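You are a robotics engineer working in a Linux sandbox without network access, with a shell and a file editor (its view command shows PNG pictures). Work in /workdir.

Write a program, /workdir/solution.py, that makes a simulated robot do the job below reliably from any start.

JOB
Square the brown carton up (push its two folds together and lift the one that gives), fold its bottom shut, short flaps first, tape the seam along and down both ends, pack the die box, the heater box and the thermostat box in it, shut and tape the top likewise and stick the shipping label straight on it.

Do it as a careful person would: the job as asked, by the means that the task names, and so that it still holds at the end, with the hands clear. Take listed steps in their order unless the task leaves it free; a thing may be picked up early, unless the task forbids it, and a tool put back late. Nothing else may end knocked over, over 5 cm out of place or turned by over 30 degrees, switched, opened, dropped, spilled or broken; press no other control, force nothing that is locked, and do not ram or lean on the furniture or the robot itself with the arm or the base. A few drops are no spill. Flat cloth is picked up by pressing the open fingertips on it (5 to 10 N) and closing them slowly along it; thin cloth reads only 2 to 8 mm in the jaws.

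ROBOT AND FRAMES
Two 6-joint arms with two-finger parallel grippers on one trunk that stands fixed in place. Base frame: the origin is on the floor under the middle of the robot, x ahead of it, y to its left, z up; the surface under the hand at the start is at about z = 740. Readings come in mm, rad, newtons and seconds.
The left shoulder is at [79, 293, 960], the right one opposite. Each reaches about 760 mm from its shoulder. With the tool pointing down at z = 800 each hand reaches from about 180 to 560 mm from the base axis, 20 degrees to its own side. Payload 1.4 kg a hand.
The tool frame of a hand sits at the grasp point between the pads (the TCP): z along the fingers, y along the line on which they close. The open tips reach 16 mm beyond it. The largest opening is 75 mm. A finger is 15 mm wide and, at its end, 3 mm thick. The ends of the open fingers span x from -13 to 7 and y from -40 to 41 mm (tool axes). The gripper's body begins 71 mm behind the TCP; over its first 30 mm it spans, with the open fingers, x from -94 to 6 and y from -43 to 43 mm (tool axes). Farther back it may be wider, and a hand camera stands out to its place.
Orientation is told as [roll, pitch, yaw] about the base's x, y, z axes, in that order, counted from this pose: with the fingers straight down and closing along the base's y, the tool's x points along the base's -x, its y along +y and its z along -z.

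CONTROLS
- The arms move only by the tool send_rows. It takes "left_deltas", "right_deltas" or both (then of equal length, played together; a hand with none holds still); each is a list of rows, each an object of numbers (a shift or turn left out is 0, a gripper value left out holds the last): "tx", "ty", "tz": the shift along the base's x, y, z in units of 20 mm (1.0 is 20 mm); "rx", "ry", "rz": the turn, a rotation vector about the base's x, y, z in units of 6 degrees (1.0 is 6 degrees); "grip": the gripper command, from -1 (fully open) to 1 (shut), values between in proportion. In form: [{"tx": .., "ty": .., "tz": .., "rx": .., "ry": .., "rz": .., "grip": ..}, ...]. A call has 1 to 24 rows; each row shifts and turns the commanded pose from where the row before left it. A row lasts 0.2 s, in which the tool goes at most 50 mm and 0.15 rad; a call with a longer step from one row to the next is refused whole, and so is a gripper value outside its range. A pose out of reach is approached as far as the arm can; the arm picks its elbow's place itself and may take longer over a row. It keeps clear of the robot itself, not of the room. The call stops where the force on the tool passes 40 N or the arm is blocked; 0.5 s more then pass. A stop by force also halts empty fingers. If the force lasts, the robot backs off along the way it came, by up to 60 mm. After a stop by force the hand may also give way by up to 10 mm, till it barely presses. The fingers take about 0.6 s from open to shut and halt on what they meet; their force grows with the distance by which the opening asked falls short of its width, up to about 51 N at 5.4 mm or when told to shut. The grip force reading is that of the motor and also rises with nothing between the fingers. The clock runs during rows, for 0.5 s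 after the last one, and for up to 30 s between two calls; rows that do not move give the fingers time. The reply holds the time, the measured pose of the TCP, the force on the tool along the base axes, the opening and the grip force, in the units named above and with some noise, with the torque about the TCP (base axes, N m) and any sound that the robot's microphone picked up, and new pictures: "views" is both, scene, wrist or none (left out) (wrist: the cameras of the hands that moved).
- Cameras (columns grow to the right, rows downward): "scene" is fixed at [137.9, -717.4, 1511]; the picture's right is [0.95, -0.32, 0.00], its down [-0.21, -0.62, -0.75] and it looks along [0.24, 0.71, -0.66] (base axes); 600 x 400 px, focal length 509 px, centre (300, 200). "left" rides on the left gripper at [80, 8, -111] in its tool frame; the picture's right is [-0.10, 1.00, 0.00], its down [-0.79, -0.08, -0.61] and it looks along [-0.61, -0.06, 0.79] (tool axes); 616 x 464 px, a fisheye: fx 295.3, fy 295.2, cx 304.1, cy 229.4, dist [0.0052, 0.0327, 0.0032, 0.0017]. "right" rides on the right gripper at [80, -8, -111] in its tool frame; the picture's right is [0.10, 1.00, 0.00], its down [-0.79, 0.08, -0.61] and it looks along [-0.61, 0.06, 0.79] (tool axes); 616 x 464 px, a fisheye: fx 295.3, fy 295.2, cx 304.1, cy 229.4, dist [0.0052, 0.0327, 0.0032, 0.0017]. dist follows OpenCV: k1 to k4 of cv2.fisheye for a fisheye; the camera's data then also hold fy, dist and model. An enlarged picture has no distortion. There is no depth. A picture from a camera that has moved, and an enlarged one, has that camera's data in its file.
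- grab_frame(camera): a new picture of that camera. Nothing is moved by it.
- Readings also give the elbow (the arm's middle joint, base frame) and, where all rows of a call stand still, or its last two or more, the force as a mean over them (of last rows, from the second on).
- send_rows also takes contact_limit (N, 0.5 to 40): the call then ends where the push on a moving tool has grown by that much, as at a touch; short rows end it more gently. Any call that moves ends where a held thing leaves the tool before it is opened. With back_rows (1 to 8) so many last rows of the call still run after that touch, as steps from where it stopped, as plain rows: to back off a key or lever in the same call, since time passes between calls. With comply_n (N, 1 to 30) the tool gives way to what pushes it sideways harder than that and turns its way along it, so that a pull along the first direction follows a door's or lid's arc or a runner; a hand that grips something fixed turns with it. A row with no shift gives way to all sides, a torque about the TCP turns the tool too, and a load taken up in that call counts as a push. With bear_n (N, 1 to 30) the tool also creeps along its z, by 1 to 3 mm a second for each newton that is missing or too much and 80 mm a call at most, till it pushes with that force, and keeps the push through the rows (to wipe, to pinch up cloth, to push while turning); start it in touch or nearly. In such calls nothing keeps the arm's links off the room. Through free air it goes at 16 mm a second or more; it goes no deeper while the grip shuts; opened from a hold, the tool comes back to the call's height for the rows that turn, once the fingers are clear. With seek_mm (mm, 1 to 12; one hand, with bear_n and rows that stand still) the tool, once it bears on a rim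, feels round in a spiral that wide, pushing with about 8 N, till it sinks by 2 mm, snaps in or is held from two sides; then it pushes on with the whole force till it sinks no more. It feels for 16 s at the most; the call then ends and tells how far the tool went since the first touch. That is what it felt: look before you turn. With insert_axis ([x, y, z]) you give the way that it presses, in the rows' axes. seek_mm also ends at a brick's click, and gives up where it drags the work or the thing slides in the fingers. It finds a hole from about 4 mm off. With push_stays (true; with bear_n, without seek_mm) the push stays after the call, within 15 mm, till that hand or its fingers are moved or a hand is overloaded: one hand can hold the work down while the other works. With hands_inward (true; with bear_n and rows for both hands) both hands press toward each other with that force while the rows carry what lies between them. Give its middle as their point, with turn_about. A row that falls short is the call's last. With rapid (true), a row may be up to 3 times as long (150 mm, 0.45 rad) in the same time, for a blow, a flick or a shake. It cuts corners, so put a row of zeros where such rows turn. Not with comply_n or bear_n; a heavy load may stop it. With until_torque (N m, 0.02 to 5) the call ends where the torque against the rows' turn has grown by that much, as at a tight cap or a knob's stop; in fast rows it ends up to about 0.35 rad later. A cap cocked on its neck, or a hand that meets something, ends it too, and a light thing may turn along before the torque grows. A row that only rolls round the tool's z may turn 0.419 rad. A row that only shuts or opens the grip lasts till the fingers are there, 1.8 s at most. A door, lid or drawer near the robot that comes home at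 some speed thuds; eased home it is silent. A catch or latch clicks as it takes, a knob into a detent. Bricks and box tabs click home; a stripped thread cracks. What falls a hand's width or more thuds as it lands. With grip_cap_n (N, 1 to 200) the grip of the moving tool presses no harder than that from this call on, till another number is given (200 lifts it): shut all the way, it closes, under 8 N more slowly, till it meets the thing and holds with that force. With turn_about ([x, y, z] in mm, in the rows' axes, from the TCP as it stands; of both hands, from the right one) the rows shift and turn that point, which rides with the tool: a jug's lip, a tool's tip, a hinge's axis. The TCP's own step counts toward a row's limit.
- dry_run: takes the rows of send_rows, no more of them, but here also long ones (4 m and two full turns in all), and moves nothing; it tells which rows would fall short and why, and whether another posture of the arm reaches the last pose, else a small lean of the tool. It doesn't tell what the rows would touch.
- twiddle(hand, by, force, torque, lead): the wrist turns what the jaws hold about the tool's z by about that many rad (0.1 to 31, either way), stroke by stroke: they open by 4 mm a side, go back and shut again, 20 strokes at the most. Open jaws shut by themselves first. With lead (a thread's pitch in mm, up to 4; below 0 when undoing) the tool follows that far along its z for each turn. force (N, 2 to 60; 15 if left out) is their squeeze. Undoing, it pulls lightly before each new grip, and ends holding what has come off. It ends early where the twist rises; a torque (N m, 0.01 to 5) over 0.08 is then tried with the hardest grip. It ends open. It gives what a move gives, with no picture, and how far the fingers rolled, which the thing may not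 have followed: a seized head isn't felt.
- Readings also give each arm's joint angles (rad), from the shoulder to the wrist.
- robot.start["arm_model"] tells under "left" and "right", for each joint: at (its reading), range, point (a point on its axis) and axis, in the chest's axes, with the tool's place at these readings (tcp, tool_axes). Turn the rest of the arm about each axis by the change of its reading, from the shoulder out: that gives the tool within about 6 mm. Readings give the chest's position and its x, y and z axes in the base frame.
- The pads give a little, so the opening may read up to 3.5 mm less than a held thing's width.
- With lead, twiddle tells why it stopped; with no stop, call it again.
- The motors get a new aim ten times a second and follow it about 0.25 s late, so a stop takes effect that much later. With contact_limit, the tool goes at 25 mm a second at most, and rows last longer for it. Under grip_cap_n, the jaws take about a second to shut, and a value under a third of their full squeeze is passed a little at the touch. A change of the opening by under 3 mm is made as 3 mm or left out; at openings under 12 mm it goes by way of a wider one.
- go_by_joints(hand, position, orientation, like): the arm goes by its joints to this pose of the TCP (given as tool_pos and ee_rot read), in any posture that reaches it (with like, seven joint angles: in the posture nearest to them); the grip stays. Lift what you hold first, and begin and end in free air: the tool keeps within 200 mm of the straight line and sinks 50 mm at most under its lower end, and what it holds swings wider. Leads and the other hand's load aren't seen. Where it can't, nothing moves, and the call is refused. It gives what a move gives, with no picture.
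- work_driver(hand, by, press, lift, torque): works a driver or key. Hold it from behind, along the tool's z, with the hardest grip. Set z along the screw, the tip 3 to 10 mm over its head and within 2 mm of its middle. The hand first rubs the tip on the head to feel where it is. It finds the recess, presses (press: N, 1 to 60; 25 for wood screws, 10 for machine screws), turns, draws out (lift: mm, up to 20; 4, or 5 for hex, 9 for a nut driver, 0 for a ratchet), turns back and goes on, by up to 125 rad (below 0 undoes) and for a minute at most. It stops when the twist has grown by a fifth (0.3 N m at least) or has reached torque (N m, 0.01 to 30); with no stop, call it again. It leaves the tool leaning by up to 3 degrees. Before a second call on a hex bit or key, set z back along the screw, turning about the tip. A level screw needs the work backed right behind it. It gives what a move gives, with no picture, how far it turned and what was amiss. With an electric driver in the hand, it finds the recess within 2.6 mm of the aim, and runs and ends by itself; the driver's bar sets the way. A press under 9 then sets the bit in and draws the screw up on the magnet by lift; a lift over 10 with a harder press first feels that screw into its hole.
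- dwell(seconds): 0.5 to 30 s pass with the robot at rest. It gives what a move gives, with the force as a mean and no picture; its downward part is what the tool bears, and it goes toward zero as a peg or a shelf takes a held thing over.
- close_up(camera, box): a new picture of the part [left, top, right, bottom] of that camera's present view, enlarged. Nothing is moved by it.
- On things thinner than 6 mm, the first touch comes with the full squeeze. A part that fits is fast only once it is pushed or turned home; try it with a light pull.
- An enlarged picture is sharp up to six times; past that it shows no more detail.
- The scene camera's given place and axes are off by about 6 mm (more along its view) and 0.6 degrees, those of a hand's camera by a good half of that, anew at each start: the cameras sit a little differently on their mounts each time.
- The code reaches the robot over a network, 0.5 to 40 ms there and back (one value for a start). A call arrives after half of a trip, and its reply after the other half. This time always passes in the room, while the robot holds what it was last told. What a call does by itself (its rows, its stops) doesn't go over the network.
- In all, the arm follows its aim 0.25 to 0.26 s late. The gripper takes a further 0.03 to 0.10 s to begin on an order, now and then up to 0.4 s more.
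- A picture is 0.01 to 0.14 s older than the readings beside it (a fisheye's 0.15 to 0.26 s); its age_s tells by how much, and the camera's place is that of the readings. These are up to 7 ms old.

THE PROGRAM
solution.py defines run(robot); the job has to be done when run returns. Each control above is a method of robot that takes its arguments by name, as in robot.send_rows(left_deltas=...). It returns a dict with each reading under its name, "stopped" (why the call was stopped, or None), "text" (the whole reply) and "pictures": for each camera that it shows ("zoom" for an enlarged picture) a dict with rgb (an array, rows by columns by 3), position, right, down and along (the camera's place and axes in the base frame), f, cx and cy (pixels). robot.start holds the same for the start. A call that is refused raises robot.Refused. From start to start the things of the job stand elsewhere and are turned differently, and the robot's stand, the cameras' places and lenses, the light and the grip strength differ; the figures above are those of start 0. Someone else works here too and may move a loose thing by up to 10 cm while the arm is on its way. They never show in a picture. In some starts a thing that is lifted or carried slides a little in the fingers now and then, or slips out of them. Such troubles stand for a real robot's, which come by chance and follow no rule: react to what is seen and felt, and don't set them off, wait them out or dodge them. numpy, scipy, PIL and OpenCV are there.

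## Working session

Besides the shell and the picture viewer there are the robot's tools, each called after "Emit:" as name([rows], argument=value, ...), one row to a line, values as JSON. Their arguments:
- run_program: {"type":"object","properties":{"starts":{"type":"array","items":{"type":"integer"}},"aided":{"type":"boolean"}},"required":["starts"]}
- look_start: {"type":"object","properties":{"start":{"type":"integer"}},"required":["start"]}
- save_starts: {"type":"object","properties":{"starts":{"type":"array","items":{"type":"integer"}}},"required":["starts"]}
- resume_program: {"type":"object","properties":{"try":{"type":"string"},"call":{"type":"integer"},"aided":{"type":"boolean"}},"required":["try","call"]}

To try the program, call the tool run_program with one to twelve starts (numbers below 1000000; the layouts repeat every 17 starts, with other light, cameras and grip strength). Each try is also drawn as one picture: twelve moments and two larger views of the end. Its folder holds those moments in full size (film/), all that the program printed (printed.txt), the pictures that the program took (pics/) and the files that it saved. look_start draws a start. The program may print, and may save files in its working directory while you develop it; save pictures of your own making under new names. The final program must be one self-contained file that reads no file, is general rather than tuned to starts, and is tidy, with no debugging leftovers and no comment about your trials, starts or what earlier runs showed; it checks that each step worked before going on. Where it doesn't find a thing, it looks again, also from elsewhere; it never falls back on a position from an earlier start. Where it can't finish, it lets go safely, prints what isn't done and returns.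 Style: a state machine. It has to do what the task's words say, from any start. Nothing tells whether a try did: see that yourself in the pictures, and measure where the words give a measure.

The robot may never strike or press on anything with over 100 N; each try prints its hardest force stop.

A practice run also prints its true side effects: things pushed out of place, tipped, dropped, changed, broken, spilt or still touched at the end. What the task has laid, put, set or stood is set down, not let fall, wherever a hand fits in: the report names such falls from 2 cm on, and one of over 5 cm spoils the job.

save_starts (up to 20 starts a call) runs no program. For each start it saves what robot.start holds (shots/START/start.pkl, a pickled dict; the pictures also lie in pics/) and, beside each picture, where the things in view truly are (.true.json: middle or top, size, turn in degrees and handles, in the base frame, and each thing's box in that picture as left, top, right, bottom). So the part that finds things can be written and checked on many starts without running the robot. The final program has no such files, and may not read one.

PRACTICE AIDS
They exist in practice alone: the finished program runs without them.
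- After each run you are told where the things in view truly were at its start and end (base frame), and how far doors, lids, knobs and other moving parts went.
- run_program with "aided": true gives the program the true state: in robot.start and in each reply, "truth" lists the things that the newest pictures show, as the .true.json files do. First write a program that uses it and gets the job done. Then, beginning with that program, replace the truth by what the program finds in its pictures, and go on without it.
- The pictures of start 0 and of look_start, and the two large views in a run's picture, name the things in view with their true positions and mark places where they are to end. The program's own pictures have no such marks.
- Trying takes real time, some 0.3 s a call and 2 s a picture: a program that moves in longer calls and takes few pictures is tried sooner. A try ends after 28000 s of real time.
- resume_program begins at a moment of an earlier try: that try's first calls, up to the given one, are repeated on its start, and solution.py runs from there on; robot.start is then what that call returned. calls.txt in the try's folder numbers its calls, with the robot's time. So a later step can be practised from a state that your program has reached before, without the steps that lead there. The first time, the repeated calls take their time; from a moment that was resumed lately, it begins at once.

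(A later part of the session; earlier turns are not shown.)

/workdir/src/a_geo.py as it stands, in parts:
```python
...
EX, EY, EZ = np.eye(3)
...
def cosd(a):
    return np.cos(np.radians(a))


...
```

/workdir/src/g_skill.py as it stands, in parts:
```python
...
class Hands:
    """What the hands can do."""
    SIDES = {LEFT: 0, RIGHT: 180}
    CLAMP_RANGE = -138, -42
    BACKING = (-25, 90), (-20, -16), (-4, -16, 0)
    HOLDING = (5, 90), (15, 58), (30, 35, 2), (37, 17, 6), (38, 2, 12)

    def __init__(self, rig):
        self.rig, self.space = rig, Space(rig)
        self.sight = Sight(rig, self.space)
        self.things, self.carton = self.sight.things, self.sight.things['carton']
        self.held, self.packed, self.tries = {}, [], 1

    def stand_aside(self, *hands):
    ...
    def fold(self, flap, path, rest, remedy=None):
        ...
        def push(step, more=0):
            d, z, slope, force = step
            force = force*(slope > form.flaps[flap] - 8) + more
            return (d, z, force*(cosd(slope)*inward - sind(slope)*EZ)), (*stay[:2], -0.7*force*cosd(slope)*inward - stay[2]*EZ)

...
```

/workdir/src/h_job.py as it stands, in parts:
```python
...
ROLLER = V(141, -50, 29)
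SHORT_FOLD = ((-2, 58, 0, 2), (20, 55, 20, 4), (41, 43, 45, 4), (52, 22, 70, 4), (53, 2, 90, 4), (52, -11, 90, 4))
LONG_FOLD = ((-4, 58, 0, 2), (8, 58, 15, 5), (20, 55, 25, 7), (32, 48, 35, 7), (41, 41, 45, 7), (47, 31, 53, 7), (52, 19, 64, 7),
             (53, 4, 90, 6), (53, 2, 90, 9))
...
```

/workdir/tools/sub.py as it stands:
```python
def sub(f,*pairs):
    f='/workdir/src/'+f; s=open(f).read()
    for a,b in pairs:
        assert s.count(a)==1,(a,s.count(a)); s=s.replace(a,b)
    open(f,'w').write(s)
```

```bash
cd /workdir && python tools/foldstat.py 98 r | tail -22; grep -h "fold:" runs/104_start30/log.txt | grep "long" | sed -n 1,40p | cut -c1-6,36-190; sed -n '/^class Carton/,/^class Box\|^def /p' src/c_things.py | head -90
```

```text
098_20 B r(48,45 F8,3 b-1) r(56,4 F1,17 b2) r(20,52 F-1,-2 b-1) 
098_20 T r(44,45 F8,2 b-1) r(46,44 F8,2 b-2) r(55,4 F6,18 b1) 
098_21 B r(51,51 F8,1 b-1) r(60,3 F2,14 b0) r(21,55 F1,-2 b-1) 
098_22 B r(48,48 F8,3 b-0) r(57,3 F2,15 b2) r(18,53 F-1,-2 b-1) 
098_23 B r(45,44 F8,2 b0) r(52,4 F3,17 b5) r(20,53 F0,-2 b-1) 
098_25 B r(51,45 F7,3 b-4) r(60,2 F1,16 b-1) r(18,53 F1,-2 b-0) 
098_27 B r(48,46 F7,2 b-1) r(56,2 F2,16 b1) r(21,52 F0,-2 b-3) 
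098_27 T r(49,46 F8,2 b-5) r(63,2 F2,16 b-2) r(19,51 F1,-1 b-2) 
098_28 B r(49,48 F9,2 b-4) r(60,1 F-0,13 b-1) r(17,56 F-1,-3 b-1) 
098_30 B r(48,46 F9,3 b-0) r(55,4 F1,16 b3) r(19,54 F-1,-3 b-0) 
102_21 B r(34,59 F8,2 b-1) r(41,51 F8,3 b-0) r(48,40 F6,3 b0) 
102_22 B r(33,57 F8,2 b-2) r(40,48 F7,2 b-1) r(47,41 F6,4 b-1) 
102_30 B r(36,60 F6,2 b-2) r(42,52 F6,3 b-1) r(48,43 F6,3 b-1) 
102_8 B r(35,58 F7,2 b-3) r(40,51 F7,3 b-3) r(50,41 F6,3 b-2) 
102_8 T r(33,54 F9,2 b-7) r(39,51 F14,9 b-6) r(52,41 F6,5 b-5) 
104_30 B r(34,58 F8,2 b-2) r(41,49 F8,3 b-1) r(47,41 F6,3 b-0) 
[187] :2073 | r [ 343 -191 1007] e[-0.1 0.2 5.1] r1 F[2 0 1] g0
[188] :2073 | l [ 491 -61 1003] e[2.3 1.9 1.1] r1 F[-4 2 -0] g0
[192] :2073 | l [487 -67 897] e[ 1.9 -2.3 1.4] r1 F[-3 2 0] g0 | r [ 345 -186 971] e[0 0.1 2.2] r0 F[2 0 2] g0
[193] :2073 | l [486 -64 896] e[ 0.6 -0.1 0.4] r0 F[0 0 1] g0
[193] :2073 | l [486 -64 896] e[ 0.6 -0.1 0.4] r0 F[0 0 1] g0 | r [ 345 -186 971] e[-0.2 0.1 2.1] r0 F[2 0 2] g0
[194] :2073 | l [471 -76 888] e[-1.6 -0.9 -8 ] r1 F[ 6 2 -0] g0 | r [ 382 -155 970] e[5 3.5 3.2] r1 F[-6 -5 2] g0
[195] :2073 | l [472 -75 888] e[-1.1 -0.6 -8.1] r1 F[ 5 0 -2] g0 | r [ 389 -150 961] e[3.4 1.1 1.3] r1 F[-7 -4 3] g0
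[196] :2073 | l [473 -75 888] e[-0.5 0 -8.3] r1 F[ 3 2 -1] g0 | r [ 393 -145 953] e[ 0.3 0 -0.2] r0 F[-5 -4 3] g0
[197] :2073 | l [473 -75 888] e[-0.4 0 -8.2] r1 F[ 3 1 -1] g0 | r [ 397 -141 941] e[-0.4 0.1 -1.8] r0 F[-3 -3 6] g0
[198] :2073 | l [473 -75 888] e[-0.1 0.2 -8.1] r1 F[ 4 -0 -1] g0 | r [ 400 -138 929] e[-0.8 -0.1 -1.7] r0 F[-2 -2 6] g0
[199] :2073 | l [474 -74 888] e[ 0.8 0.5 -7.8] r1 F[ 3 -0 -2] g0 | r [ 401 -138 916] e[-0.7 -0.6 1.7] r1 F[-1 -2 16] g0
[200] :2073 | l [487 -62 902] e[-1.9 -1 0.1] r0 F[-3 1 0] g0 | r [ 386 -147 965] e[-1.9 2 -1.9] r0 F[ 1 -0 -2] g0
[201] :2073 | l [ 489 -62 1001] e[-0.3 -1.3 -1.1] r1 F[-2 0 -2] g0 | r [ 378 -155 1001] e[-2.6 1 -1.4] r0 F[-1 2 -2] g0
[204] :2073 | l [ 497 -60 1002] e[ 0.9 -1.5 0.3] r0 F[0 0 1] g0 | r [ 351 -185 998] e[ 0.1 1.9 -4.2] r0 F[ 0 -0 2] g0
[208] :2073 | l [493 -59 966] e[ 0.6 0.6 -3.1] r0 F[ 0 -0 -2] g0 | r [ 354 -183 895] e[ 1.1 -0.7 -1 ] r0 F[-2 -0 0] g0
[209] :2073 | l [492 -59 971] e[-0.3 0.9 1.7] r0 F[ 0 -0 -1] g0
[209] :2073 | l [492 -59 971] e[-0.3 0.9 1.7] r0 F[ 0 -0 -1] g0 | r [ 354 -183 895] e[ 1.3 -0.7 -0.9] r0 F[-2 -1 0] g0
[210] :2073 | l [464 -87 970] e[3.3 0.8 2.5] r1 F[6 3 3] g0 | r [ 365 -171 897] e[-0.2 1 1.4] r0 F[-6 -5 1] g0
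[211] :2073 | l [464 -87 965] e[12.4 8.4 4.9] r3 F[7 4 6] g0 | r [ 365 -171 897] e[-0.1 0.9 1.3] r0 F[-6 -4 2] g0
[212] :2073 | l [466 -88 958] e[20.3 13.6 4.8] r4 F[9 5 6] g0 | r [ 365 -171 897] e[-0.2 0.8 1.3] r0 F[-5 -4 2] g0
[213] :2073 | l [466 -87 947] e[25.3 18.2 4.3] r6 F[7 5 6] g0 | r [ 364 -172 897] e[-1 0.2 0.9] r1 F[-6 -5 2] g0
[214] :2073 | l [465 -87 934] e[27.9 21.6 2.7] r6 F[ 4 10 15] g0 | r [ 361 -175 895] e[-3.9 -2.5 -0.8] r2 F[-7 -5 2] g0
TROUBLd_long_flap:2073', 'fold:1476', 'expect:30']
[217] :2073 | l [ 481 -62 1002] e[ 0.2 -0.4 -0.3] r0 F[-3 2 -1] g0 | r [ 342 -195 1000] e[ 0.6 0.2 -2.3] r1 F[-2 -0 -3] g0
[221] :2073 | l [481 -64 971] e[ 1 -1.2 2.5] r1 F[0 0 2] g0
[221] :2073 | l [481 -64 971] e[ 1 -1.2 2.5] r1 F[0 0 2] g0 | r [ 347 -192 896] e[ 1 0 -0.2] r0 F[ 0 -1 1] g0
[222] :2073 | l [454 -88 967] e[4.5 3.7 0.5] r1 F[8 4 4] g0 | r [ 363 -178 899] e[5.8 2.9 2.9] r2 F[-6 -5 0] g0
[223] :2073 | l [450 -92 964] e[9 8.2 3.6] r2 F[7 5 5] g0 | r [ 363 -178 899] e[5.9 2.7 2.8] r1 F[-7 -3 0] g0
[224] :2073 | l [ 440 -100 955] e[6 6 1.8] r2 F[5 3 5] g0 | r [ 363 -178 899] e[6 2.4 2.7] r1 F[-7 -4 1] g0
[225] :2073 | l [ 435 -106 945] e[5.3 4.6 1.6] r1 F[2 3 6] g0 | r [ 363 -178 899] e[6 2.3 2.6] r1 F[-5 -4 -0] g0
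[226] :2073 | l [ 422 -116 928] e[-4.1 -1.8 -2.5] r1 F[1 0 5] g0 | r [ 364 -178 899] e[6.3 2.2 2.9] r1 F[-4 -1 -1] g0
[227] :2073 | l [ 428 -119 919] e[ 2.4 -4.4 5 ] r2 F[0 0 8] g0 | r [ 364 -179 899] e[6.7 1.8 2.6] r1 F[-4 -1 -0] g0
[228] :2073 | l [ 438 -101 964] e[-0.9 1.2 -3 ] r1 F[-0 0 -2] g0 | r [ 345 -194 905] e[2.3 1.1 2.5] r1 F[3 0 0] g0
[229] :2073 | l [445 -95 998] e[-0.9 0.6 -4.2] r1 F[-1 0 -2] g0 | r [ 345 -195 1006] e[2.8 0.4 4.2] r1 F[-1 -0 -2] g0
class Carton(Thing):
    """The carton. x also holds the angle between its walls, and how far the upper flaps are off the angles of its form.

    Where it lies, the upper flaps are those at its own -y. Where the angle between the walls is in doubt, skews lists some."""
    LONG, SHORT, WALL, FLAP, CARD = 200.0, 140.0, 101.0, 70.0, 4.0
    CREASES = 47, 47, 51, 51

    def __init__(self):
        super().__init__(Form(True, False, Form.OPEN), 180, 0.4, (15, 15, 10, 0, 0, 0, 0, 0))
        self.x[3], self.skews = 2.0, ()

    def variants(self):
        return [(form, np.concatenate([x[:3], [skew], x[4:]])) for form, x in super().variants() for skew in self.skews or [x[3]]]

    def adopt(self, x):
        self.x = x*(np.arange(len(x)) < 4)

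    def middle(self, x=None):
        """The middle of the walls."""
        x = self.x if x is None else x
        if self.form.lying:
            return on_table(x) + (self.CARD + self.SHORT/2*abs(sind(x[3])))*EZ
        return on_table(x) + (52 if self.form.lower_shut else 121)*EZ

    @property
    def top(self):
        return self.middle() + 53*EZ

    @property
    def flat(self):
        return bool(self.form.lying and self.x[3] < 9)

    def reach(self):
        """Half its length and half its width on the table."""
        return V(170 if self.flat else 104, 121 if self.form.lying else 74)

    def crease(self, flap):
        """The middle of an upper flap's crease, and the way from there across the standing carton."""
        inward = (1, -1)[flap % 2]*toward(self.x[2] + self.x[3]*(flap > 1))
        return self.middle() - ((self.LONG, self.SHORT)[flap > 1] + self.CARD)/2*inward + self.CREASES[flap]*EZ, inward

    def blocks(self, x=None):
        x = self.x if x is None else x
        slant, parts = toward(x[3]), []
        for k, (along, width, across, depth) in enumerate([(slant, self.SHORT, EX, self.LONG)]*2 + [(EX, self.LONG, slant, self.SHORT)]*2):
            side = (-1, 1)[k % 2]
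            out = cross(along, EZ)*side*(1 if k < 2 else -1)
            middle = side*depth/2*across + self.CARD/2*out
            parts.append(Block(middle, (width + 4, self.CARD, self.WALL), 'card', np.column_stack([along, out, EZ])))
            upper = self.form.flaps[k] + x[4 + k]*(0 if self.form.flaps == Form.SHUT else 2 if 30 < self.form.flaps[k] < 70 else 1)
            for end, angle in ((1, upper), (-1, 90*self.form.lower_shut)):
                flap = cosd(angle)*end*EZ - sind(angle)*out
                parts.append(Block(middle + self.CREASES[k]*end*EZ + self.FLAP/2*flap, (width - 5, self.CARD, self.FLAP), 'card',
                                   np.column_stack([along, cross(flap, along), flap])))
        R = rz(x[2]) @ rot(EX, 90) if self.form.lying else rz(x[2])
        return [part.placed(self.middle(x), R) for part in parts]


BOXES = {'heater box': ('white', 115, 46, 36), 'die box': ('green', 110, 52, 40), 'thermostat box': ('orange', 62, 46, 38)}
GUN = [Block((-86.7, -18.5, 29), (127, 20, 29), 'red'), Block((36.4, 9.2, 29), (106, 106, 48), 'orange', hull=Block.RING),
       Block((36.4, 9.2, 54), (74, 74, 1), 'hub', hull=Block.RING), Block((141, -50, 29), (25, 25, 52), 'dark', hull=Block.RING),
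       Block((100, -35, 29), (80, 30, 48), None, rz(-20))]
TAPE = [GUN[1], Block((141, -50, 29), (25, 25, 48), 'orange', hull=Block.RING), Block((116, -30, 29), (83, 1, 48), 'orange', rz(-47))]
PLATE = np.array([(-40, -22, 0), (-40, 12, 0), (45, 20, 0), (143, -42, 0), (138, -56, 0), (20, -42, 0)], float)
FALLEN_GUN = [GUN[0], Block(GUN[1].centre, 2*GUN[1].half, 'warm', hull=Block.RING), Block((138, -50, 29), (25, 25, 48), 'warm', hull=Block.RING),
              Block((103.5, -7.5, 29), (110, 1, 48), 'warm', rz(-64)), Block((134, -31, 29), (43, 1, 48), 'warm', rz(-53)),
              Block((50, -18, 2), (180, 70, 2), 'bare', hull=(PLATE - (50, -18, 0))/(90, 35, 1))]
FEEDER = [Block((0, 30.3, 36.5), (119, 109, 73), 'dark'), Block((0, 0, 75), (76, 114, 0.2), 'white')]
LABEL = [Block((0, 0, 0), (76, 114, 0.2), 'pale')]
SHEET = [Block((0, 0, 0), (420, 306, 1)), Block((101, -95, 1), (97, 68, 1), 'card'),
         Block((-97, -101, 1), (92, 70, 1), 'card', hull=Block.RING), Block((-45, 0, 1), (84, 62, 1), 'card', hull=Block.RING)]
LEAFLET = [part.placed(V(0, -20, 132), rot(EX, 60)) for part in SHEET]
FINGER = np.array([(6, 0, 16), (6, 3, 16), (-7, 0, 16), (6, 0, -10), (-18, 0, -10), (6, 8, -10)], float)


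def bulk(x, size):
```

```bash
cd /workdir && cat > /tmp/e.py <<'EOF'
exec(open('tools/sub.py').read())
sub('g_skill.py',
 ("HOLDING = (5, 90), (15, 58), (30, 35, 2), (37, 17, 6), (38, 2, 12)", "HOLDING = (36, 90), (36, 62), (37, 30, 2), (38, 16, 6), (38, 2, 12)"),
 ("force = force*(slope > form.flaps[flap] - 8) + more", "force = force*np.clip((slope - form.flaps[flap] + 5)/25, 0, 1) + more"),
 ("(*stay[:2], -0.7*force*cosd(slope)*inward - stay[2]*EZ)", "(*stay[:2], (0.3*last - 0.7)*force*cosd(slope)*inward - stay[2]*EZ)"))
sub('h_job.py',
 ("SHORT_FOLD = ((-2, 58, 0, 2),", "SHORT_FOLD = ((-2, 58, 0, 4),"),
 ("LONG_FOLD = ((-4, 58, 0, 2), (8, 58, 15, 5),", "LONG_FOLD = ((-4, 58, 0, 7), (8, 58, 15, 7),"))
EOF
python /tmp/e.py
CK='runs/104_start30/ck_0201*' STOP=tape_end PY="MAXT=2" ./mk.sh; cat mk.sh; cat src/dev.py | head -120 | cut -c1-170
```

```text
runs/104_start30/ck_0201_fold_long_flap.pkl
#!/bin/bash
# ./mk.sh [dev|final] ; CK=glob STOP=state X=extra.py
cd /workdir
cat src/[a-y]_*.py > solution.py
if [ "$1" = final ]; then cat src/z_run.py >> solution.py; else
cat src/dev.py >> solution.py
[ -n "$X" ] && cat $X >> solution.py
[ -n "$PY" ] && echo "$PY" >> solution.py
[ -n "$STOP" ] && echo "STOP='$STOP'" >> solution.py
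if [ -n "$CK" ]; then f=$(ls $CK); echo "RESUME = '$(base64 -w0 $f)'" >> solution.py; echo $f; fi
fi
python3 -m py_compile solution.py
np.set_printoptions(precision=1, suppress=True, linewidth=200)
import pickle, base64, time, zlib, io, traceback, collections
NAMES={'tape gun':'red tape gun','label feeder':'shipping label'}
import sys; DEV0=sys._getframe().f_lineno
MAXT=3; STATE=None; RESUME=None; STOP='end'; LOG=[]
def log(*a):
    LOG.append(' '.join(str(x) for x in a)); open('log.txt','w').write('\n'.join(LOG)+'\n')
def caller(skip=()):
    return '<'.join(f'{f.name}:{f.lineno}' for f in traceback.extract_stack()[:-2][::-1] if f.name not in ('go','move','<lambda>','call','send','run','travel','approach',
class DevRig(Rig):
    def __init__(s, robot):
        s.T = {}; s.newest = {}; s.n = 0; s.pics=3
        s.note(robot.start); Rig.__init__(s, robot)
    def note(s, r):
        if r.get('truth') and r.get('pictures'):
            s.newest = {t['name'].replace('brown carton ', ''): t for t in r['truth']}; s.T.update(s.newest)
    def call(s, name, **kw):
        s.n += 1
        r = Rig.call(s, name, **kw); s.note(r)
        for h in HANDS:
            if h+'_deltas' in kw and len(kw[h+'_deltas'])<24:
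                p,R=s.reading(h); d=s.sent[h][0]-p
                if norm(d)>50: open('off.txt','a').write(f"{s.n} {h} {caller().split('<')[0]} {norm(d):.0f} {np.degrees(norm(log_rot(s.sent[h][1]@R.T))):.0f} {norm(s.forc
        extra = [l for l in r['text'].split('\n') if l and not l.startswith(('left_','right_','clock','chest','left joints','right joints','truth','stops so far'))]
        if extra and name=='send_rows': log(f'[{s.n}] TEXT', extra)
        if r.get('pictures'): log(f'[{s.n}] pic#{SHOT[0]+1}', kw.get('camera'), s.truth())
        return r
    def truth(s):
        o=[]
        for n,t in s.newest.items():
            if n=='brown carton': o.append(f"C{t['centre']}y{t['yaw']:.0f}t{t['tilt']}".replace('.0','').replace(' ',''))
            elif 'now' in t and (abs(t['now'])>2) and n not in ('back wall','right wall'): o.append(''.join(w[0] if w!='back' else 'k' for w in n.split()[:2])+f"={t['now'
        return ' '.join(sorted(o))
    def realign(s):
        if s.adrift: log('   REALIGN',s.adrift)
        Rig.realign(s)
    def move(s, **kw):
        try: Rig.move(s, **kw)
        finally:
            o = f"[{s.n}] t{s.now['clock']:.0f} {caller()}"+(f' MARGIN{s.margin:.0f}' if s.margin<2 else '')
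            for h in HANDS:
                if kw.get(h):
                    g=kw[h][-1] if isinstance(kw[h],list) else kw[h]
                    p, R = s.pose(h); pc, Rc = s.wanted(h,g.point)
                    o += f" | {h[0]} {s.where(h,g.point).round()} e{s.where(h,g.point)-pc} r{np.degrees(norm(log_rot(R@Rc.T))):.0f} F{V(*s.now[h+'_contact_force']).round(
            snap=SNAP and any(k in o for k in SNAP)
            log(o.replace('. ',' ').replace('.]',']').replace('  ',' ').replace('  ',' '))
            if snap and sys.exc_info()[0] is None: JOB[0].sight.take(SNAPCAM,JOB[0].carton.place+CORNERS*V(150,150,130)+130*EZ)
SNAP=(); SNAPCAM='scene'
def true_state(T,name,thing):
    if name=='carton':
        if 'left wall' in T and 'right wall' in T:
            a,b=V(*T['left wall']['centre']),V(*T['right wall']['centre']); return V(*((a+b)/2)[:2],heading(b-a))
        if 'back wall' in T and 'brown carton' in T:
            a,b=V(*T['back wall']['centre']),V(*T['brown carton']['centre']); return V(*((a+b)/2)[:2],T['brown carton']['yaw'])
    elif NAMES.get(name,name) in T:
        k=T[NAMES.get(name,name)]; return V(*k['centre'][:2],k['yaw'])
JOB=[None]; SHOT=[0]
def dump(name,*what):
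    job=JOB[0]; step=job.__dict__.pop('step',None); f=io.BytesIO(); Pk(f).dump((job,*what)); open(name,'wb').write(zlib.compress(f.getvalue()))
    if step: job.step=step
class DevSight(Sight):
    def view(s,camera,picture,*a,**k):
        if JOB[0]: SHOT[0]+=1; dump(f'sv_{SHOT[0]:03d}.pkl',camera,k)
        return Sight0.view(s,camera,picture,*a,**k)
    def err(s,name):
        t=s.things[name]; y=true_state(s.rig.newest,name,t)
        return f'{name} x={t.x.round()} err='+('?' if y is None else f'{V(*(t.x[:2]-y[:2]),wrap(t.x[2]-y[2],t.period))}')
    def seek(s,name,*a,**k):
        d=Sight0.seek(s,name,*a,**k); log('   LOCATE' if d else '   NOTFOUND',s.err(name)); return d
    def measure(s,view,thing):
        r=Sight0.measure(s,view,thing); t=s.rig.newest.get('shipping label'); log('   MEASURE',thing.x,r,LASTFIT[0],t and (t['centre'],t['yaw'],t['tilt'])); return r
    def recheck(s,name,*a,**k):
        try: return Sight0.recheck(s,name,*a,**k)
        finally: log('   RECHECK',s.err(name),LASTFIT[0])
    def check_hold(s,h,form,origin,axes,*a):
        r=Sight0.check_hold(s,h,form,origin,axes,*a); R=s.rig.pose(h)[1]
        n=JOB[0].held[h][0] if h in JOB[0].held else 'label'; t=s.rig.newest.get(NAMES.get(n,n)); c=V(0,0,29) if 'gun' in n else form[0].centre
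        log('   HOLD',n,r and f'{R.T@(r[0]-origin)}{R.T@np.degrees(log_rot(r[1]@axes.T))}',LASTFIT[0],t and f"true y{t['yaw']} t{t['tilt']}"+''.join(f" | {o+a@c-V(*t['cen
    def shows(s,*a):
        r=Sight0.shows(s,*a); log('   SHOWS',round(r,2)); r<0.9 and log('TROUBLE shows'); return r
LASTFIT=['']; Fit0=Fit
class Fit(Fit0):
    def __init__(f,*a,**k):
        Fit0.__init__(f,*a,**k); LASTFIT[0]=f'm{f.match:.2f} s{f.sight:.2f} n{f.matched:.0f}'
Sight0=Sight; Sight=DevSight
class Pk(pickle.Pickler):
    def persistent_id(s,o):
        if isinstance(o,type) and globals().get(o.__name__) is o and (o is Form or o.__module__==Pk.__module__): return o.__name__
        if o is ROBOT: return 'ROBOT'
        if o is Block.RING: return 'RING'
        if o is CORNERS: return 'CORNERS'
        if isinstance(o,np.ndarray) and o.size>20000: return 'NONE'
class Up(pickle.Unpickler):
    def persistent_load(s,n): return Block.RING if n=='RING' else None if n=='NONE' else globals()[n]
def patch(job): pass
def run(robot):
    global ROBOT; ROBOT=robot
    if RESUME:
        job,state=Up(io.BytesIO(zlib.decompress(base64.b64decode(RESUME)))).load()
        job.sight.wide.grey=np.zeros((400,600)); [a.__dict__.setdefault('restraint',1.0) for a in job.rig.arm.values()]; patch(job); state=STATE or state
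    else:
        job=Job(DevRig(robot)); state='survey'
    step=job.step; JOB[0]=job
    def logged(state):
        dump(f'ck_{job.rig.n:04d}_{state}.pkl',state)
        log(f'=== {state} call {job.rig.n} t{job.rig.now["clock"]:.0f}')
        if state==STOP or sum(l.startswith('TROUBLE') for l in LOG)>=MAXT: return 'end'
        try: return step(state)
        except Trouble as why:
            log('TROUBLE',why,[f'{f.name}:{f.lineno}' for f in traceback.extract_tb(why.__traceback__)][2:]); raise
    job.step=logged
    try: job.run(state)
    finally: print(f'calls {job.rig.n} t {job.rig.now["clock"]:.0f}')
```

Emit:
resume_program(try="104_start30", call=201, aided=true)

```text
start 30: the program ran to its end; ended at 416 s after 17 calls; force stops 0; side effects: none; picture: runs/106_start30/film.png
truly, at the start (base frame, mm): brown carton middle [409.0, -108.0, 742.0], turned -75.0 degrees; die box middle [382.0, 92.0, 760.0], turned -169.0 degrees; brown carton inside top [366.0, -120.0, 813.0], turned -75.0 degrees; heater box middle [477.0, 218.0, 758.0], turned 117.0 degrees; thermostat box middle [521.0, 88.0, 759.0], turned -83.0 degrees; shipping label middle [693.0, 125.0, 815.0], turned -100.0 degrees; brown carton left bottom flap middle [322.0, -100.0, 748.0], turned to 0.0 degrees (shut 90.0, open 0.0); brown carton front bottom flap middle [326.0, -130.0, 742.0], turned to 0.0 degrees (shut 90.0, open 0.0); brown carton left wall middle [402.0, -79.0, 748.0], turned to 2.0 degrees (shut 90.0, open 0.0); brown carton back bottom flap middle [362.0, -265.0, 751.0], turned to 0.0 degrees (shut 90.0, open 0.0); brown carton left top flap middle [481.0, -58.0, 748.0], turned to 0.0 degrees (shut 90.0, open 0.0); brown carton back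 wall middle [445.0, -243.0, 751.0], turned to 178.0 degrees (shut 90.0, open 0.0); brown carton front top flap middle [493.0, -86.0, 742.0], turned to 0.0 degrees (shut 90.0, open 0.0); brown carton back top flap middle [529.0, -221.0, 751.0], turned to 0.0 degrees (shut 90.0, open 0.0); label feeder middle [719.0, 121.0, 777.0], turned -100.0 degrees
truly, at the end (base frame, mm): brown carton middle [374.0, -167.0, 861.0], turned -45.0 degrees; die box middle [364.0, 238.0, 760.0], turned 105.0 degrees; brown carton inside top [425.0, -116.0, 906.0], turned -45.0 degrees; heater box middle [477.0, 218.0, 758.0], turned 117.0 degrees; thermostat box middle [545.0, 296.0, 759.0], turned 91.0 degrees; shipping label middle [693.0, 125.0, 815.0], turned -100.0 degrees; brown carton back bottom flap middle [461.0, -89.0, 935.0], turned to 50.6 degrees (shut 90.0, open 0.0); brown carton front bottom flap middle [394.0, -147.0, 934.0], turned to 53.0 degrees (shut 90.0, open 0.0); brown carton left bottom flap middle [380.0, -72.0, 909.0], turned to 88.6 degrees (shut 90.0, open 0.0); brown carton right bottom flap middle [474.0, -165.0, 909.0], turned to 88.5 degrees (shut 90.0, open 0.0); brown carton back wall middle [480.0, -70.0, 861.0], turned to 92.4 degrees (shut 90.0, open 0.0); brown carton left wall middle [356.0, -46.0, 861.0], turned to 87.6 degrees (shut 90.0, open 0.0); brown carton right wall middle [499.0, -191.0, 861.0], turned to 87.6 degrees (shut 90.0, open 0.0); brown carton back top flap middle [479.0, -71.0, 775.0], turned to 1.9 degrees (shut 90.0, open 0.0); brown carton front top flap middle [374.0, -167.0, 775.0], turned to -0.2 degrees (shut 90.0, open 0.0); brown carton left top flap middle [356.0, -46.0, 779.0], turned to -0.0 degrees (shut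 90.0, open 0.0)
truly, parts that move: brown carton left bottom flap turns from 90 (shut) to 0 (open) degrees: 0 at the start, 0 to 90 on the way, 88.6 at the end; brown carton front bottom flap turns from 90 (shut) to 0 (open) degrees: 0 at the start, 0 to 90.3 on the way, 53 at the end; brown carton left wall turns from 90 (shut) to 0 (open) degrees: 2 at the start, 2 to 88 on the way, 87.6 at the end; brown carton back bottom flap turns from 90 (shut) to 0 (open) degrees: 0 at the start, 0 to 90.3 on the way, 50.6 at the end; brown carton left top flap turns from 90 (shut) to 0 (open) degrees: 0 at the start, 0 to 0 on the way, -0 at the end; brown carton back wall turns from 90 (shut) to 0 (open) degrees: 178 at the start, 92 to 178 on the way, 92.4 at the end; brown carton front top flap turns from 90 (shut) to 0 (open) degrees: 0 at the start, -3.9 to 1 on the way, -0.2 at the end; brown carton back top flap turns from 90 (shut) to 0 (open) degrees: 0 at the start, 0 to 5.9 on the way, 1.9 at the end
Not done: tape the bottom, pack the boxes, shut the top, tape the top, stick the label on straight, put the tape gun back
calls 218 t 416
```

```bash
cd /workdir && grep "fold:" runs/106_start30/log.txt | cut -c1-6,36-190; echo; sed -n '/=== ready_box call 510/,$p' runs/102_start22/log.txt | cut -c1-200 | head -30; sed -n 226,330p src/h_job.py; sed -n 569,632p src/h_job.py
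```

```text
[204] :2077 | l [ 497 -61 1004] e[ 0.5 -3.2 1.5] r1 F[-1 0 1] g0 | r [ 416 -166 998] e[-0.2 2.4 -3.9] r0 F[-0 -1 1] g0
[208] :2077 | l [493 -59 972] e[ 2.9 -2.2 3.2] r1 F[ 4 -2 1] g0
[209] :2077 | l [488 -56 967] e[-2.6 0.9 -1.8] r1 F[ 2 -2 -0] g0
[210] :2077 | l [489 -56 968] e[-1.2 0.5 -1.1] r0 F[-1 -0 -2] g0
[210] :2077 | l [489 -56 968] e[-1.2 0.5 -1.1] r0 F[-1 -0 -2] g0 | r [ 414 -165 974] e[ 1 -0 -0.1] r0 F[3 0 2] g0
[211] :2077 | l [466 -79 968] e[7 5.4 1.1] r1 F[9 3 4] g0 | r [ 415 -163 915] e[0.5 1.4 1.1] r0 F[-4 -4 19] g0
[212] :2077 | l [457 -88 963] e[6.8 4.9 2.8] r2 F[7 3 4] g0 | r [ 415 -163 915] e[0.5 1.3 1.1] r0 F[-5 -4 19] g0
[213] :2077 | l [450 -94 956] e[6.8 4.8 2.8] r2 F[7 2 4] g0 | r [ 415 -163 915] e[0.4 1.3 1.1] r0 F[-4 -3 19] g0
[214] :2077 | l [ 434 -105 944] e[-4.8 -2.6 1.4] r1 F[2 0 5] g0 | r [ 415 -163 915] e[0.4 1.2 1 ] r0 F[-4 -2 18] g0
[215] :2077 | l [ 422 -107 920] e[-13.6 -1.1 -11.1] r3 F[-0 0 5] g0 | r [ 416 -161 915] e[1.5 2.7 1.1] r1 F[-2 -2 16] g0
[216] :2077 | l [ 434 -111 918] e[-0.5 -4.5 4.5] r2 F[-0 -0 7] g0 | r [ 416 -162 915] e[1.3 2.4 0.7] r0 F[-1 -1 16] g0
[217] :2077 | l [449 -94 966] e[ 0.9 0.5 -0.8] r0 F[ 0 -0 -1] g0 | r [ 413 -166 974] e[-0.2 -0.7 -0.5] r1 F[ 0 1 -2] g0
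[218] :2077 | l [ 458 -88 1001] e[ 2.5 -0.3 -1.4] r1 F[-1 -1 -2] g0 | r [ 414 -166 1003] e[ 1.5 -0.1 1.1] r1 F[-1 -0 -1] g0

=== ready_box call 510 t798
[511] t805 grasp:1497<take:1518<move_box:1899<ready_box | l [249 241 828] e[ 0.4 -0.5 3.9] r1 F[ 1 -1 0] g59
[512] t806 grasp:1497<take:1518<move_box:1899<ready_box | l [248 242 819] e[-1.1 -0.1 -5.1] r1 F[-1 -1 2] g70
[513] pic#111 left C[333,-44,792]y46t90 fb=90 rb=90
   RECHECK heater box x=[235. 213.  64.] err=[-7.3  6.3  0.9] m1.00 s1.00 n72
[515] t808 grasp:1499<take:1518<move_box:1899<ready_box | l [249 236 801] e[ 2.3 -1.8 0.4] r1 F[ 0 2 -1] g70
[516] t809 grasp:1499<take:1518<move_box:1899<ready_box | l [246 238 802] e[-1 -0.3 0.9] r0 F[-1 -1 0] g70
[516] t809 grasp:1499<take:1518<move_box:1899<ready_box | l [246 238 802] e[-1 -0.3 0.9] r0 F[-1 -1 0] g70
[517] t810 grasp:1500<take:1518<move_box:1899<ready_box | l [242 232 771] e[-1.2 1.1 -0.8] r0 F[0 0 1] g70
[518] t814 grasp:1505<take:1518<move_box:1899<ready_box | l [241 228 755] e[-0.9 0.8 -2 ] r0 F[1 2 5] g46
[519] t816 take:1519<move_box:1899<ready_box:2186 | l [247 232 796] e[2.9 0.2 0.7] r0 F[ 1 1 -4] g46
TROUBLE no free way for the left arm ['ready_box:2186', 'move_box:1901', 'put:1561', 'approach:730', 'travel:719']
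=== find_box call 519 t816
[520] t818 back_off:1586<recover:1687 | l [256 250 876] e[-0.3 -1.1 -0.7] r0 F[ 0 -1 -4] g46 | r [ 523 -434 1022] e[ 2 -2 3.2] r0 F[ 3 -1 1] g0
[521] t820 put:1561<recover:1690 | l [236 229 782] e[-5.8 0.7 -0.1] r1 F[-0 0 0] g46
[522] t820 put:1562<recover:1690 | l [244 231 790] e[-0.1 -0.1 0 ] r0 F[-1 1 -0] g46
[523] t822 lower:1545<put:1563<recover:1690 | l [246 233 778] e[ 2.7 1 -0.3] r0 F[ 0 0 -0] g46
[524] t823 lower:1545<put:1563<recover:1690 | l [246 232 770] e[2.2 0.8 1.9] r0 F[-0 2 7] g46
[525] t824 let_go:1555<leave:1569<put:1564<recover:1690 | l [245 228 752] e[ 3.4 -0.2 -0.5] r1 F[ 1 -0 2] g70
[526] t826 leave:1570<put:1564<recover:1690 | l [258 248 840] e[6.6 0.5 2.2] r1 F[ 1 -1 -1] g70
[527] pic#112 scene C[333,-44,792]y46t90 fb=90 rb=90
   LOCATE carton x=[ 378.  -90. -134.   91.   -0.    0.   -0.    0.] err=?
[528] pic#113 scene C[333,-44,792]y46t90 fb=90 rb=90
   LOCATE label feeder x=[ 454.  195. -101.] err=[-8.3  4.8  0.4]
[529] pic#114 scene C[333,-44,792]y46t90 fb=90 rb=90
   LOCATE thermostat box x=[456.  73.  -4.] err=[-8.2  4.7  0. ]
[530] t829 make_way:761<seek:1206<find_box:2174 | l [375 278 901] e[-2.5 0.2 -2.4] r0 F[-1 0 -1] g70
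[531] pic#115 scene C[333,-44,792]y46t90 rb=90
   LOCATE heater box x=[236. 211.  63.] err=[-8.9  4.7  0.5]
=== ready_box call 531 t829
    def squaring_room(self, x):
        """Points that the carton and the hands pass while it is squared up."""
        wall = [(-170 - d, v, d + 5) for d in range(0, 101, 20) for v in np.linspace(-121, 121, 9)]
        hands = [u*toward(x[2]) + (HAND_RIM - back*EZ) @ squaring_axes(x, h, slant).T
                 for h, u, slant, back in ((LEFT, -185, -28, 16), (LEFT, -190, -41, 16), (LEFT, -190, -41, 55), (RIGHT, 186, 25, 16))]
        return np.vstack([on_table(x) + np.vstack([wall @ rz(x[2]).T, *hands]), self.sweep([x], [0])])

    def working_room(self, place):
        """Points that the standing carton passes as it is turned."""
        return on_table(place) + np.array([r*toward(a) + z*EZ for r in (50, 100, 135) for a in range(0, 360, 12) for z in (20, 75)])

    def choose_places(self):
        """Where the carton is squared up, and where it then stands."""
        fixed, yaw = ['carton', *BOXES], self.carton.x[2]
        front = float(self.front(-120))

        def worth(points, enough=20):
            near = np.minimum(self.space.distance(points, ['carton']), 15)
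            return 2*min(self.space.distance(points, fixed).min(), enough) + 0.3*np.mean(np.sort(near)[:10]).clip(-20)
        self.bench = max(grid((370, 385, 400, 415), range(-170, -99, 15)),
                         key=lambda p: worth(self.working_room(p)) - 0.1*abs(p[1] + 125) - 0.15*abs(p[0] - max(385, front + 90)))
        base = self.rig.arm[LEFT].base
        self.packing_place = max(((base + r*toward(a))[:2] for r, a in grid((490, 505, 518), np.arange(-55.5, -46, 1.5))),
                                 key=lambda p: worth(self.working_room(p)) - 0.15*abs(p[0] - max(370, front + 70)) - 0.02*norm(p - base[:2]))
        self.flat_place = max(grid(range(325, 441, 15), range(-260, -39, 15), yaw + wrap(V(-90, -98, -82) - yaw)),
                              key=lambda x: worth(self.squaring_room(x), 28) - 0.4*abs(wrap(x[2] + 90))
                              - 0.04*abs(x[1] + 130) - 0.1*abs(x[0] - 385) - 0.3*max(0, front + 60 - x[0])
                              - 2*max(0, 325 + 185*abs(cosd(x[2])) - x[0]))
        states, sides, _ = self.way_for_carton(self.flat_place, BOXES)
        self.keep_free = np.vstack([self.sweep(states, sides), self.squaring_room(self.flat_place), self.packing_room()])

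    def packing_room(self):
        return np.vstack([self.working_room(self.bench), self.working_room(self.packing_place)])

    def rate_packing(self, name, xs, **changes):
        """How well a box in these states can be taken when its turn has come, and the carton stands ready."""
        places, R = np.column_stack([xs[:, :2], np.full(len(xs), TABLE)]), turns(xs[:, 2])
        gone = dict.fromkeys(self.order[:self.order.index(name) + 1])
        with self.space.supposing(changes | gone | {'carton': bulk(V(*self.packing_place, PACKING), (216, 156, 176))}):
            return np.max([np.min([self.space.rate(LEFT, places + R @ (grip.at - back*grip.R[:, 2]), R @ grip.R, TCP, gap=grip.opening)
                                   for back in (0, 35, 70)], 0) for grip in packing_grips(name)], 0)

    def spots_for(self, name, keep_free, needed):
        """Free places for a box, the handiest first; it can be taken from there for packing at least as well as needed."""
        xs = grid(range(220, 541, 20), np.arange(60, self.left_end, 20), range(0, 180, 15))
        R, part = turns(xs[:, 2]), box_forms(name)[0][0]
        places = np.column_stack([xs[:, :2], np.full(len(xs), TABLE)])
        rim = places[:, None] + (part.centre + grid(np.linspace(-1, 1, 6), (-1, 0, 1), (0,))*part.half) @ np.swapaxes(R, 1, 2)
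        room = self.space.distance(rim, [name]).min(1)
        keep = (room > 16) & (rim[..., 1].max(1) < self.left_end) & (rim[..., 0].min(1) > self.front(xs[:, 1]) - 10)
        xs, R, places, room = xs[keep], R[keep], places[keep], room[keep]
        aside, reach = part.distance((keep_free - places[:, None]) @ R).min(1), self.rate_packing(name, xs)
        worth = (np.clip(reach, -5, 15) + 0.4*np.minimum(room, 50) + np.minimum(aside, 22)
                 - 0.02*np.linalg.norm(places - self.things[name].place, axis=1))
        return [xs[k] for k in np.argsort(-worth) if reach[k] > needed and aside[k] > 8]

    def move_box(self, name, keep_free, needed):
        """Sets a box down at a better place, and flat if it lies on its side; tells whether the hand could get it to one."""
        box, options = self.things[name], []
        _, width, height = 2*box.form[0].half
        grips = [grip for grip in box_grips(box) if width > height or grip.width == width]
        rates = self.rate_grips(LEFT, name, grips, box.x)
        if rates.max() < 3:
            return self.drag(LEFT, name, V(0, 0, height) + np.outer((0, -0.35, 0.35, -0.7, 0.7), box.form[0].half*EX), grips)

        def tipped(grip, side):
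            """The grip in which a box on its side stands on an edge, and falls flat when it is let go."""
            turn = rot(EX, 58*side)
            return grip.moved(side*(turn @ V(0, width/2, 0) + height/2*EY), turn) if width < height else grip
        ways = [(grip, side, rate) for grip, rate in zip(grips, rates) if rate > 3 for side in (1, -1)[:1 + int(width < height)]]
        earlier = self.order[len(self.packed):self.order.index(name)]
        ends, flat = [tipped(grip, side) for grip, side, _ in ways], box_forms(name)[0]
        for spot in self.spots_for(name, keep_free, needed)[:120]:
            found = [(min(rate, end, 15) - grip.cost, grip, side, x) for x in (spot, spot - V(0, 0, 180))
                     for (grip, side, rate), end in zip(ways, self.rate_grips(LEFT, name, ends, x)) if end > 3]
            if found and len(options) < 12:
                worth, *how = max(found, key=lambda option: option[0])
                there = {name: bulk(spot, 2*flat[0].half)}
                spared = sum(min(5, self.rate_packing(other, self.things[other].x[None], **there)[0]) for other in earlier)
                options.append((worth + spared - 0.3*len(options), *how))
            elif found:
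                break
        if options:
            _, grip, side, x = max(options, key=lambda option: option[0])
            self.take(LEFT, name, grip)
            self.held[LEFT], box.form = (name, tipped(self.held[LEFT][1], side)), flat
            self.put(LEFT, x)
        return bool(options)

    def take_stock(self):
        for name in self.things:
            self.sight.locate(name)
        return 'make_room' if self.carton.flat else 'square_up'

    def make_room(self):
        """Moves the boxes that lie where the carton has to go."""
        self.choose_places()
        for name in self.order:
            if self.things[name].blocks()[0].distance(self.keep_free).min() < 6:
                self.sight.locate(name)
                if self.move_box(name, self.keep_free, -100):
                    return 'make_room'
        return 'square_up'

    def square_up(self):
    def lane(self, name):
        """Where a box goes in the carton, as a function of the way along, aside and up, and of the hand's lean: its origin and axes."""
        along = toward(wrap(self.carton.x[2] - 45, 180) + 45)
        outward, along = cross(along, EZ), LANES[name][0]*along
        return lambda a, w, up, lean: (self.carton.place + a*along + w*outward + (8 + up)*EZ, rot(cross(outward, EZ), lean) @ rz(heading(along)))

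    def find_box(self):
        """Looks for the next box, and at first or after a mishap also for what lies round it."""
        if len(self.packed) == len(self.order):
            self.done.add('pack the boxes')
            return 'fold_short_flap'
        carton, (name, *others) = self.carton, self.order[len(self.packed):]
        box = self.things[name]
        self.sight.locate('carton')
        for other in ['label feeder', *others]*(self.tries > 1 or not self.packed):
            self.sight.seek(other, [LEFT])
        if not self.sight.seek(name, [LEFT]) or (np.abs((box.place - carton.place) @ carton.axes)[:2] < carton.reach()).all():
            expect(box.forms and self.tries > 2, f"can't find the {name}")
            print(f'The {name} slipped out on its way and lies nowhere on the table: it is taken to be in the carton.')
            self.packed.append(name)
            del self.space.things[name]
            return 'find_box'
        _, width, height = box.form[0].half
        return 'pack' if width > height and self.rate_packing(name, box.x[None])[0] > 3 else 'ready_box'

    def ready_box(self):
        """Lays the next box so that it can be taken for packing; if need be the carton makes way for that, or another box goes first."""
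        name = self.order[len(self.packed)]
        if not self.move_box(name, self.packing_room(), 5):
            self.turn_carton(-90, self.bench - V(0, 45))
            if not self.move_box(name, self.packing_room(), 5):
                self.order.append(self.order.pop(len(self.packed)))
        return 'find_box'

    def pack(self):
        """Packs the next box: the long ones side by side at one end, the small one at the other."""
        rig, name = self.rig, self.order[len(self.packed)]
        box = self.things[name]
        self.turn_carton(PACKING, self.packing_place)
        self.stand_aside(RIGHT)
        grip, worth = self.best_grip(LEFT, name, packing_grips(name), box.x)
        expect(worth > -50 or self.rate_grips(LEFT, name, [grip], box.x)[0] > -3, f'no way to take the {name}', 'ready_box')
        self.take(LEFT, name, grip)
        _, a, w, lean = LANES[name]

        def goal(*where, **how):
            origin, axes = self.lane(name)(*where)
            axes = axes @ rz(180*(grip.R[0, 0] < 0))
            return Goal(origin + axes @ grip.at, axes @ grip.R, point=TCP, **how)
        grip, near = self.held[LEFT][1], a - 15
        high = next((k for k in range(10, 40, 5) if self.space.rate(LEFT, goal(near, 0, 182, k).at, goal(near, 0, 182, k).R, TCP) > 10), 40)
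        way = [(near, 0, 182, high), (near, 0.3*w, 70, max(lean, 6)), (a, w, 50, lean)]
        self.space.approach(left=goal(*way[0]))
        self.sight.recheck('carton', LEFT, 'scene', tolerance=25)
        self.feel_grip(LEFT)
        rig.move(left=goal(*way[0]), settle=3)
        rig.move(left=[goal(*where) for where in way[1:]], speed=100, settle=3)
        short = self.lower(LEFT, [goal(a, w, up, lean, push=TOUCH) for up in (33, 22, 13)])
        expect(short < (12 if self.tries < 4 else 40), f"the {name} doesn't go down")
        self.packed.append(name)
        self.let_go(LEFT, grip.width + 7)
        rig.move(left=[goal(*where) for where in way[::-1]], speed=120)
        return 'find_box'
```

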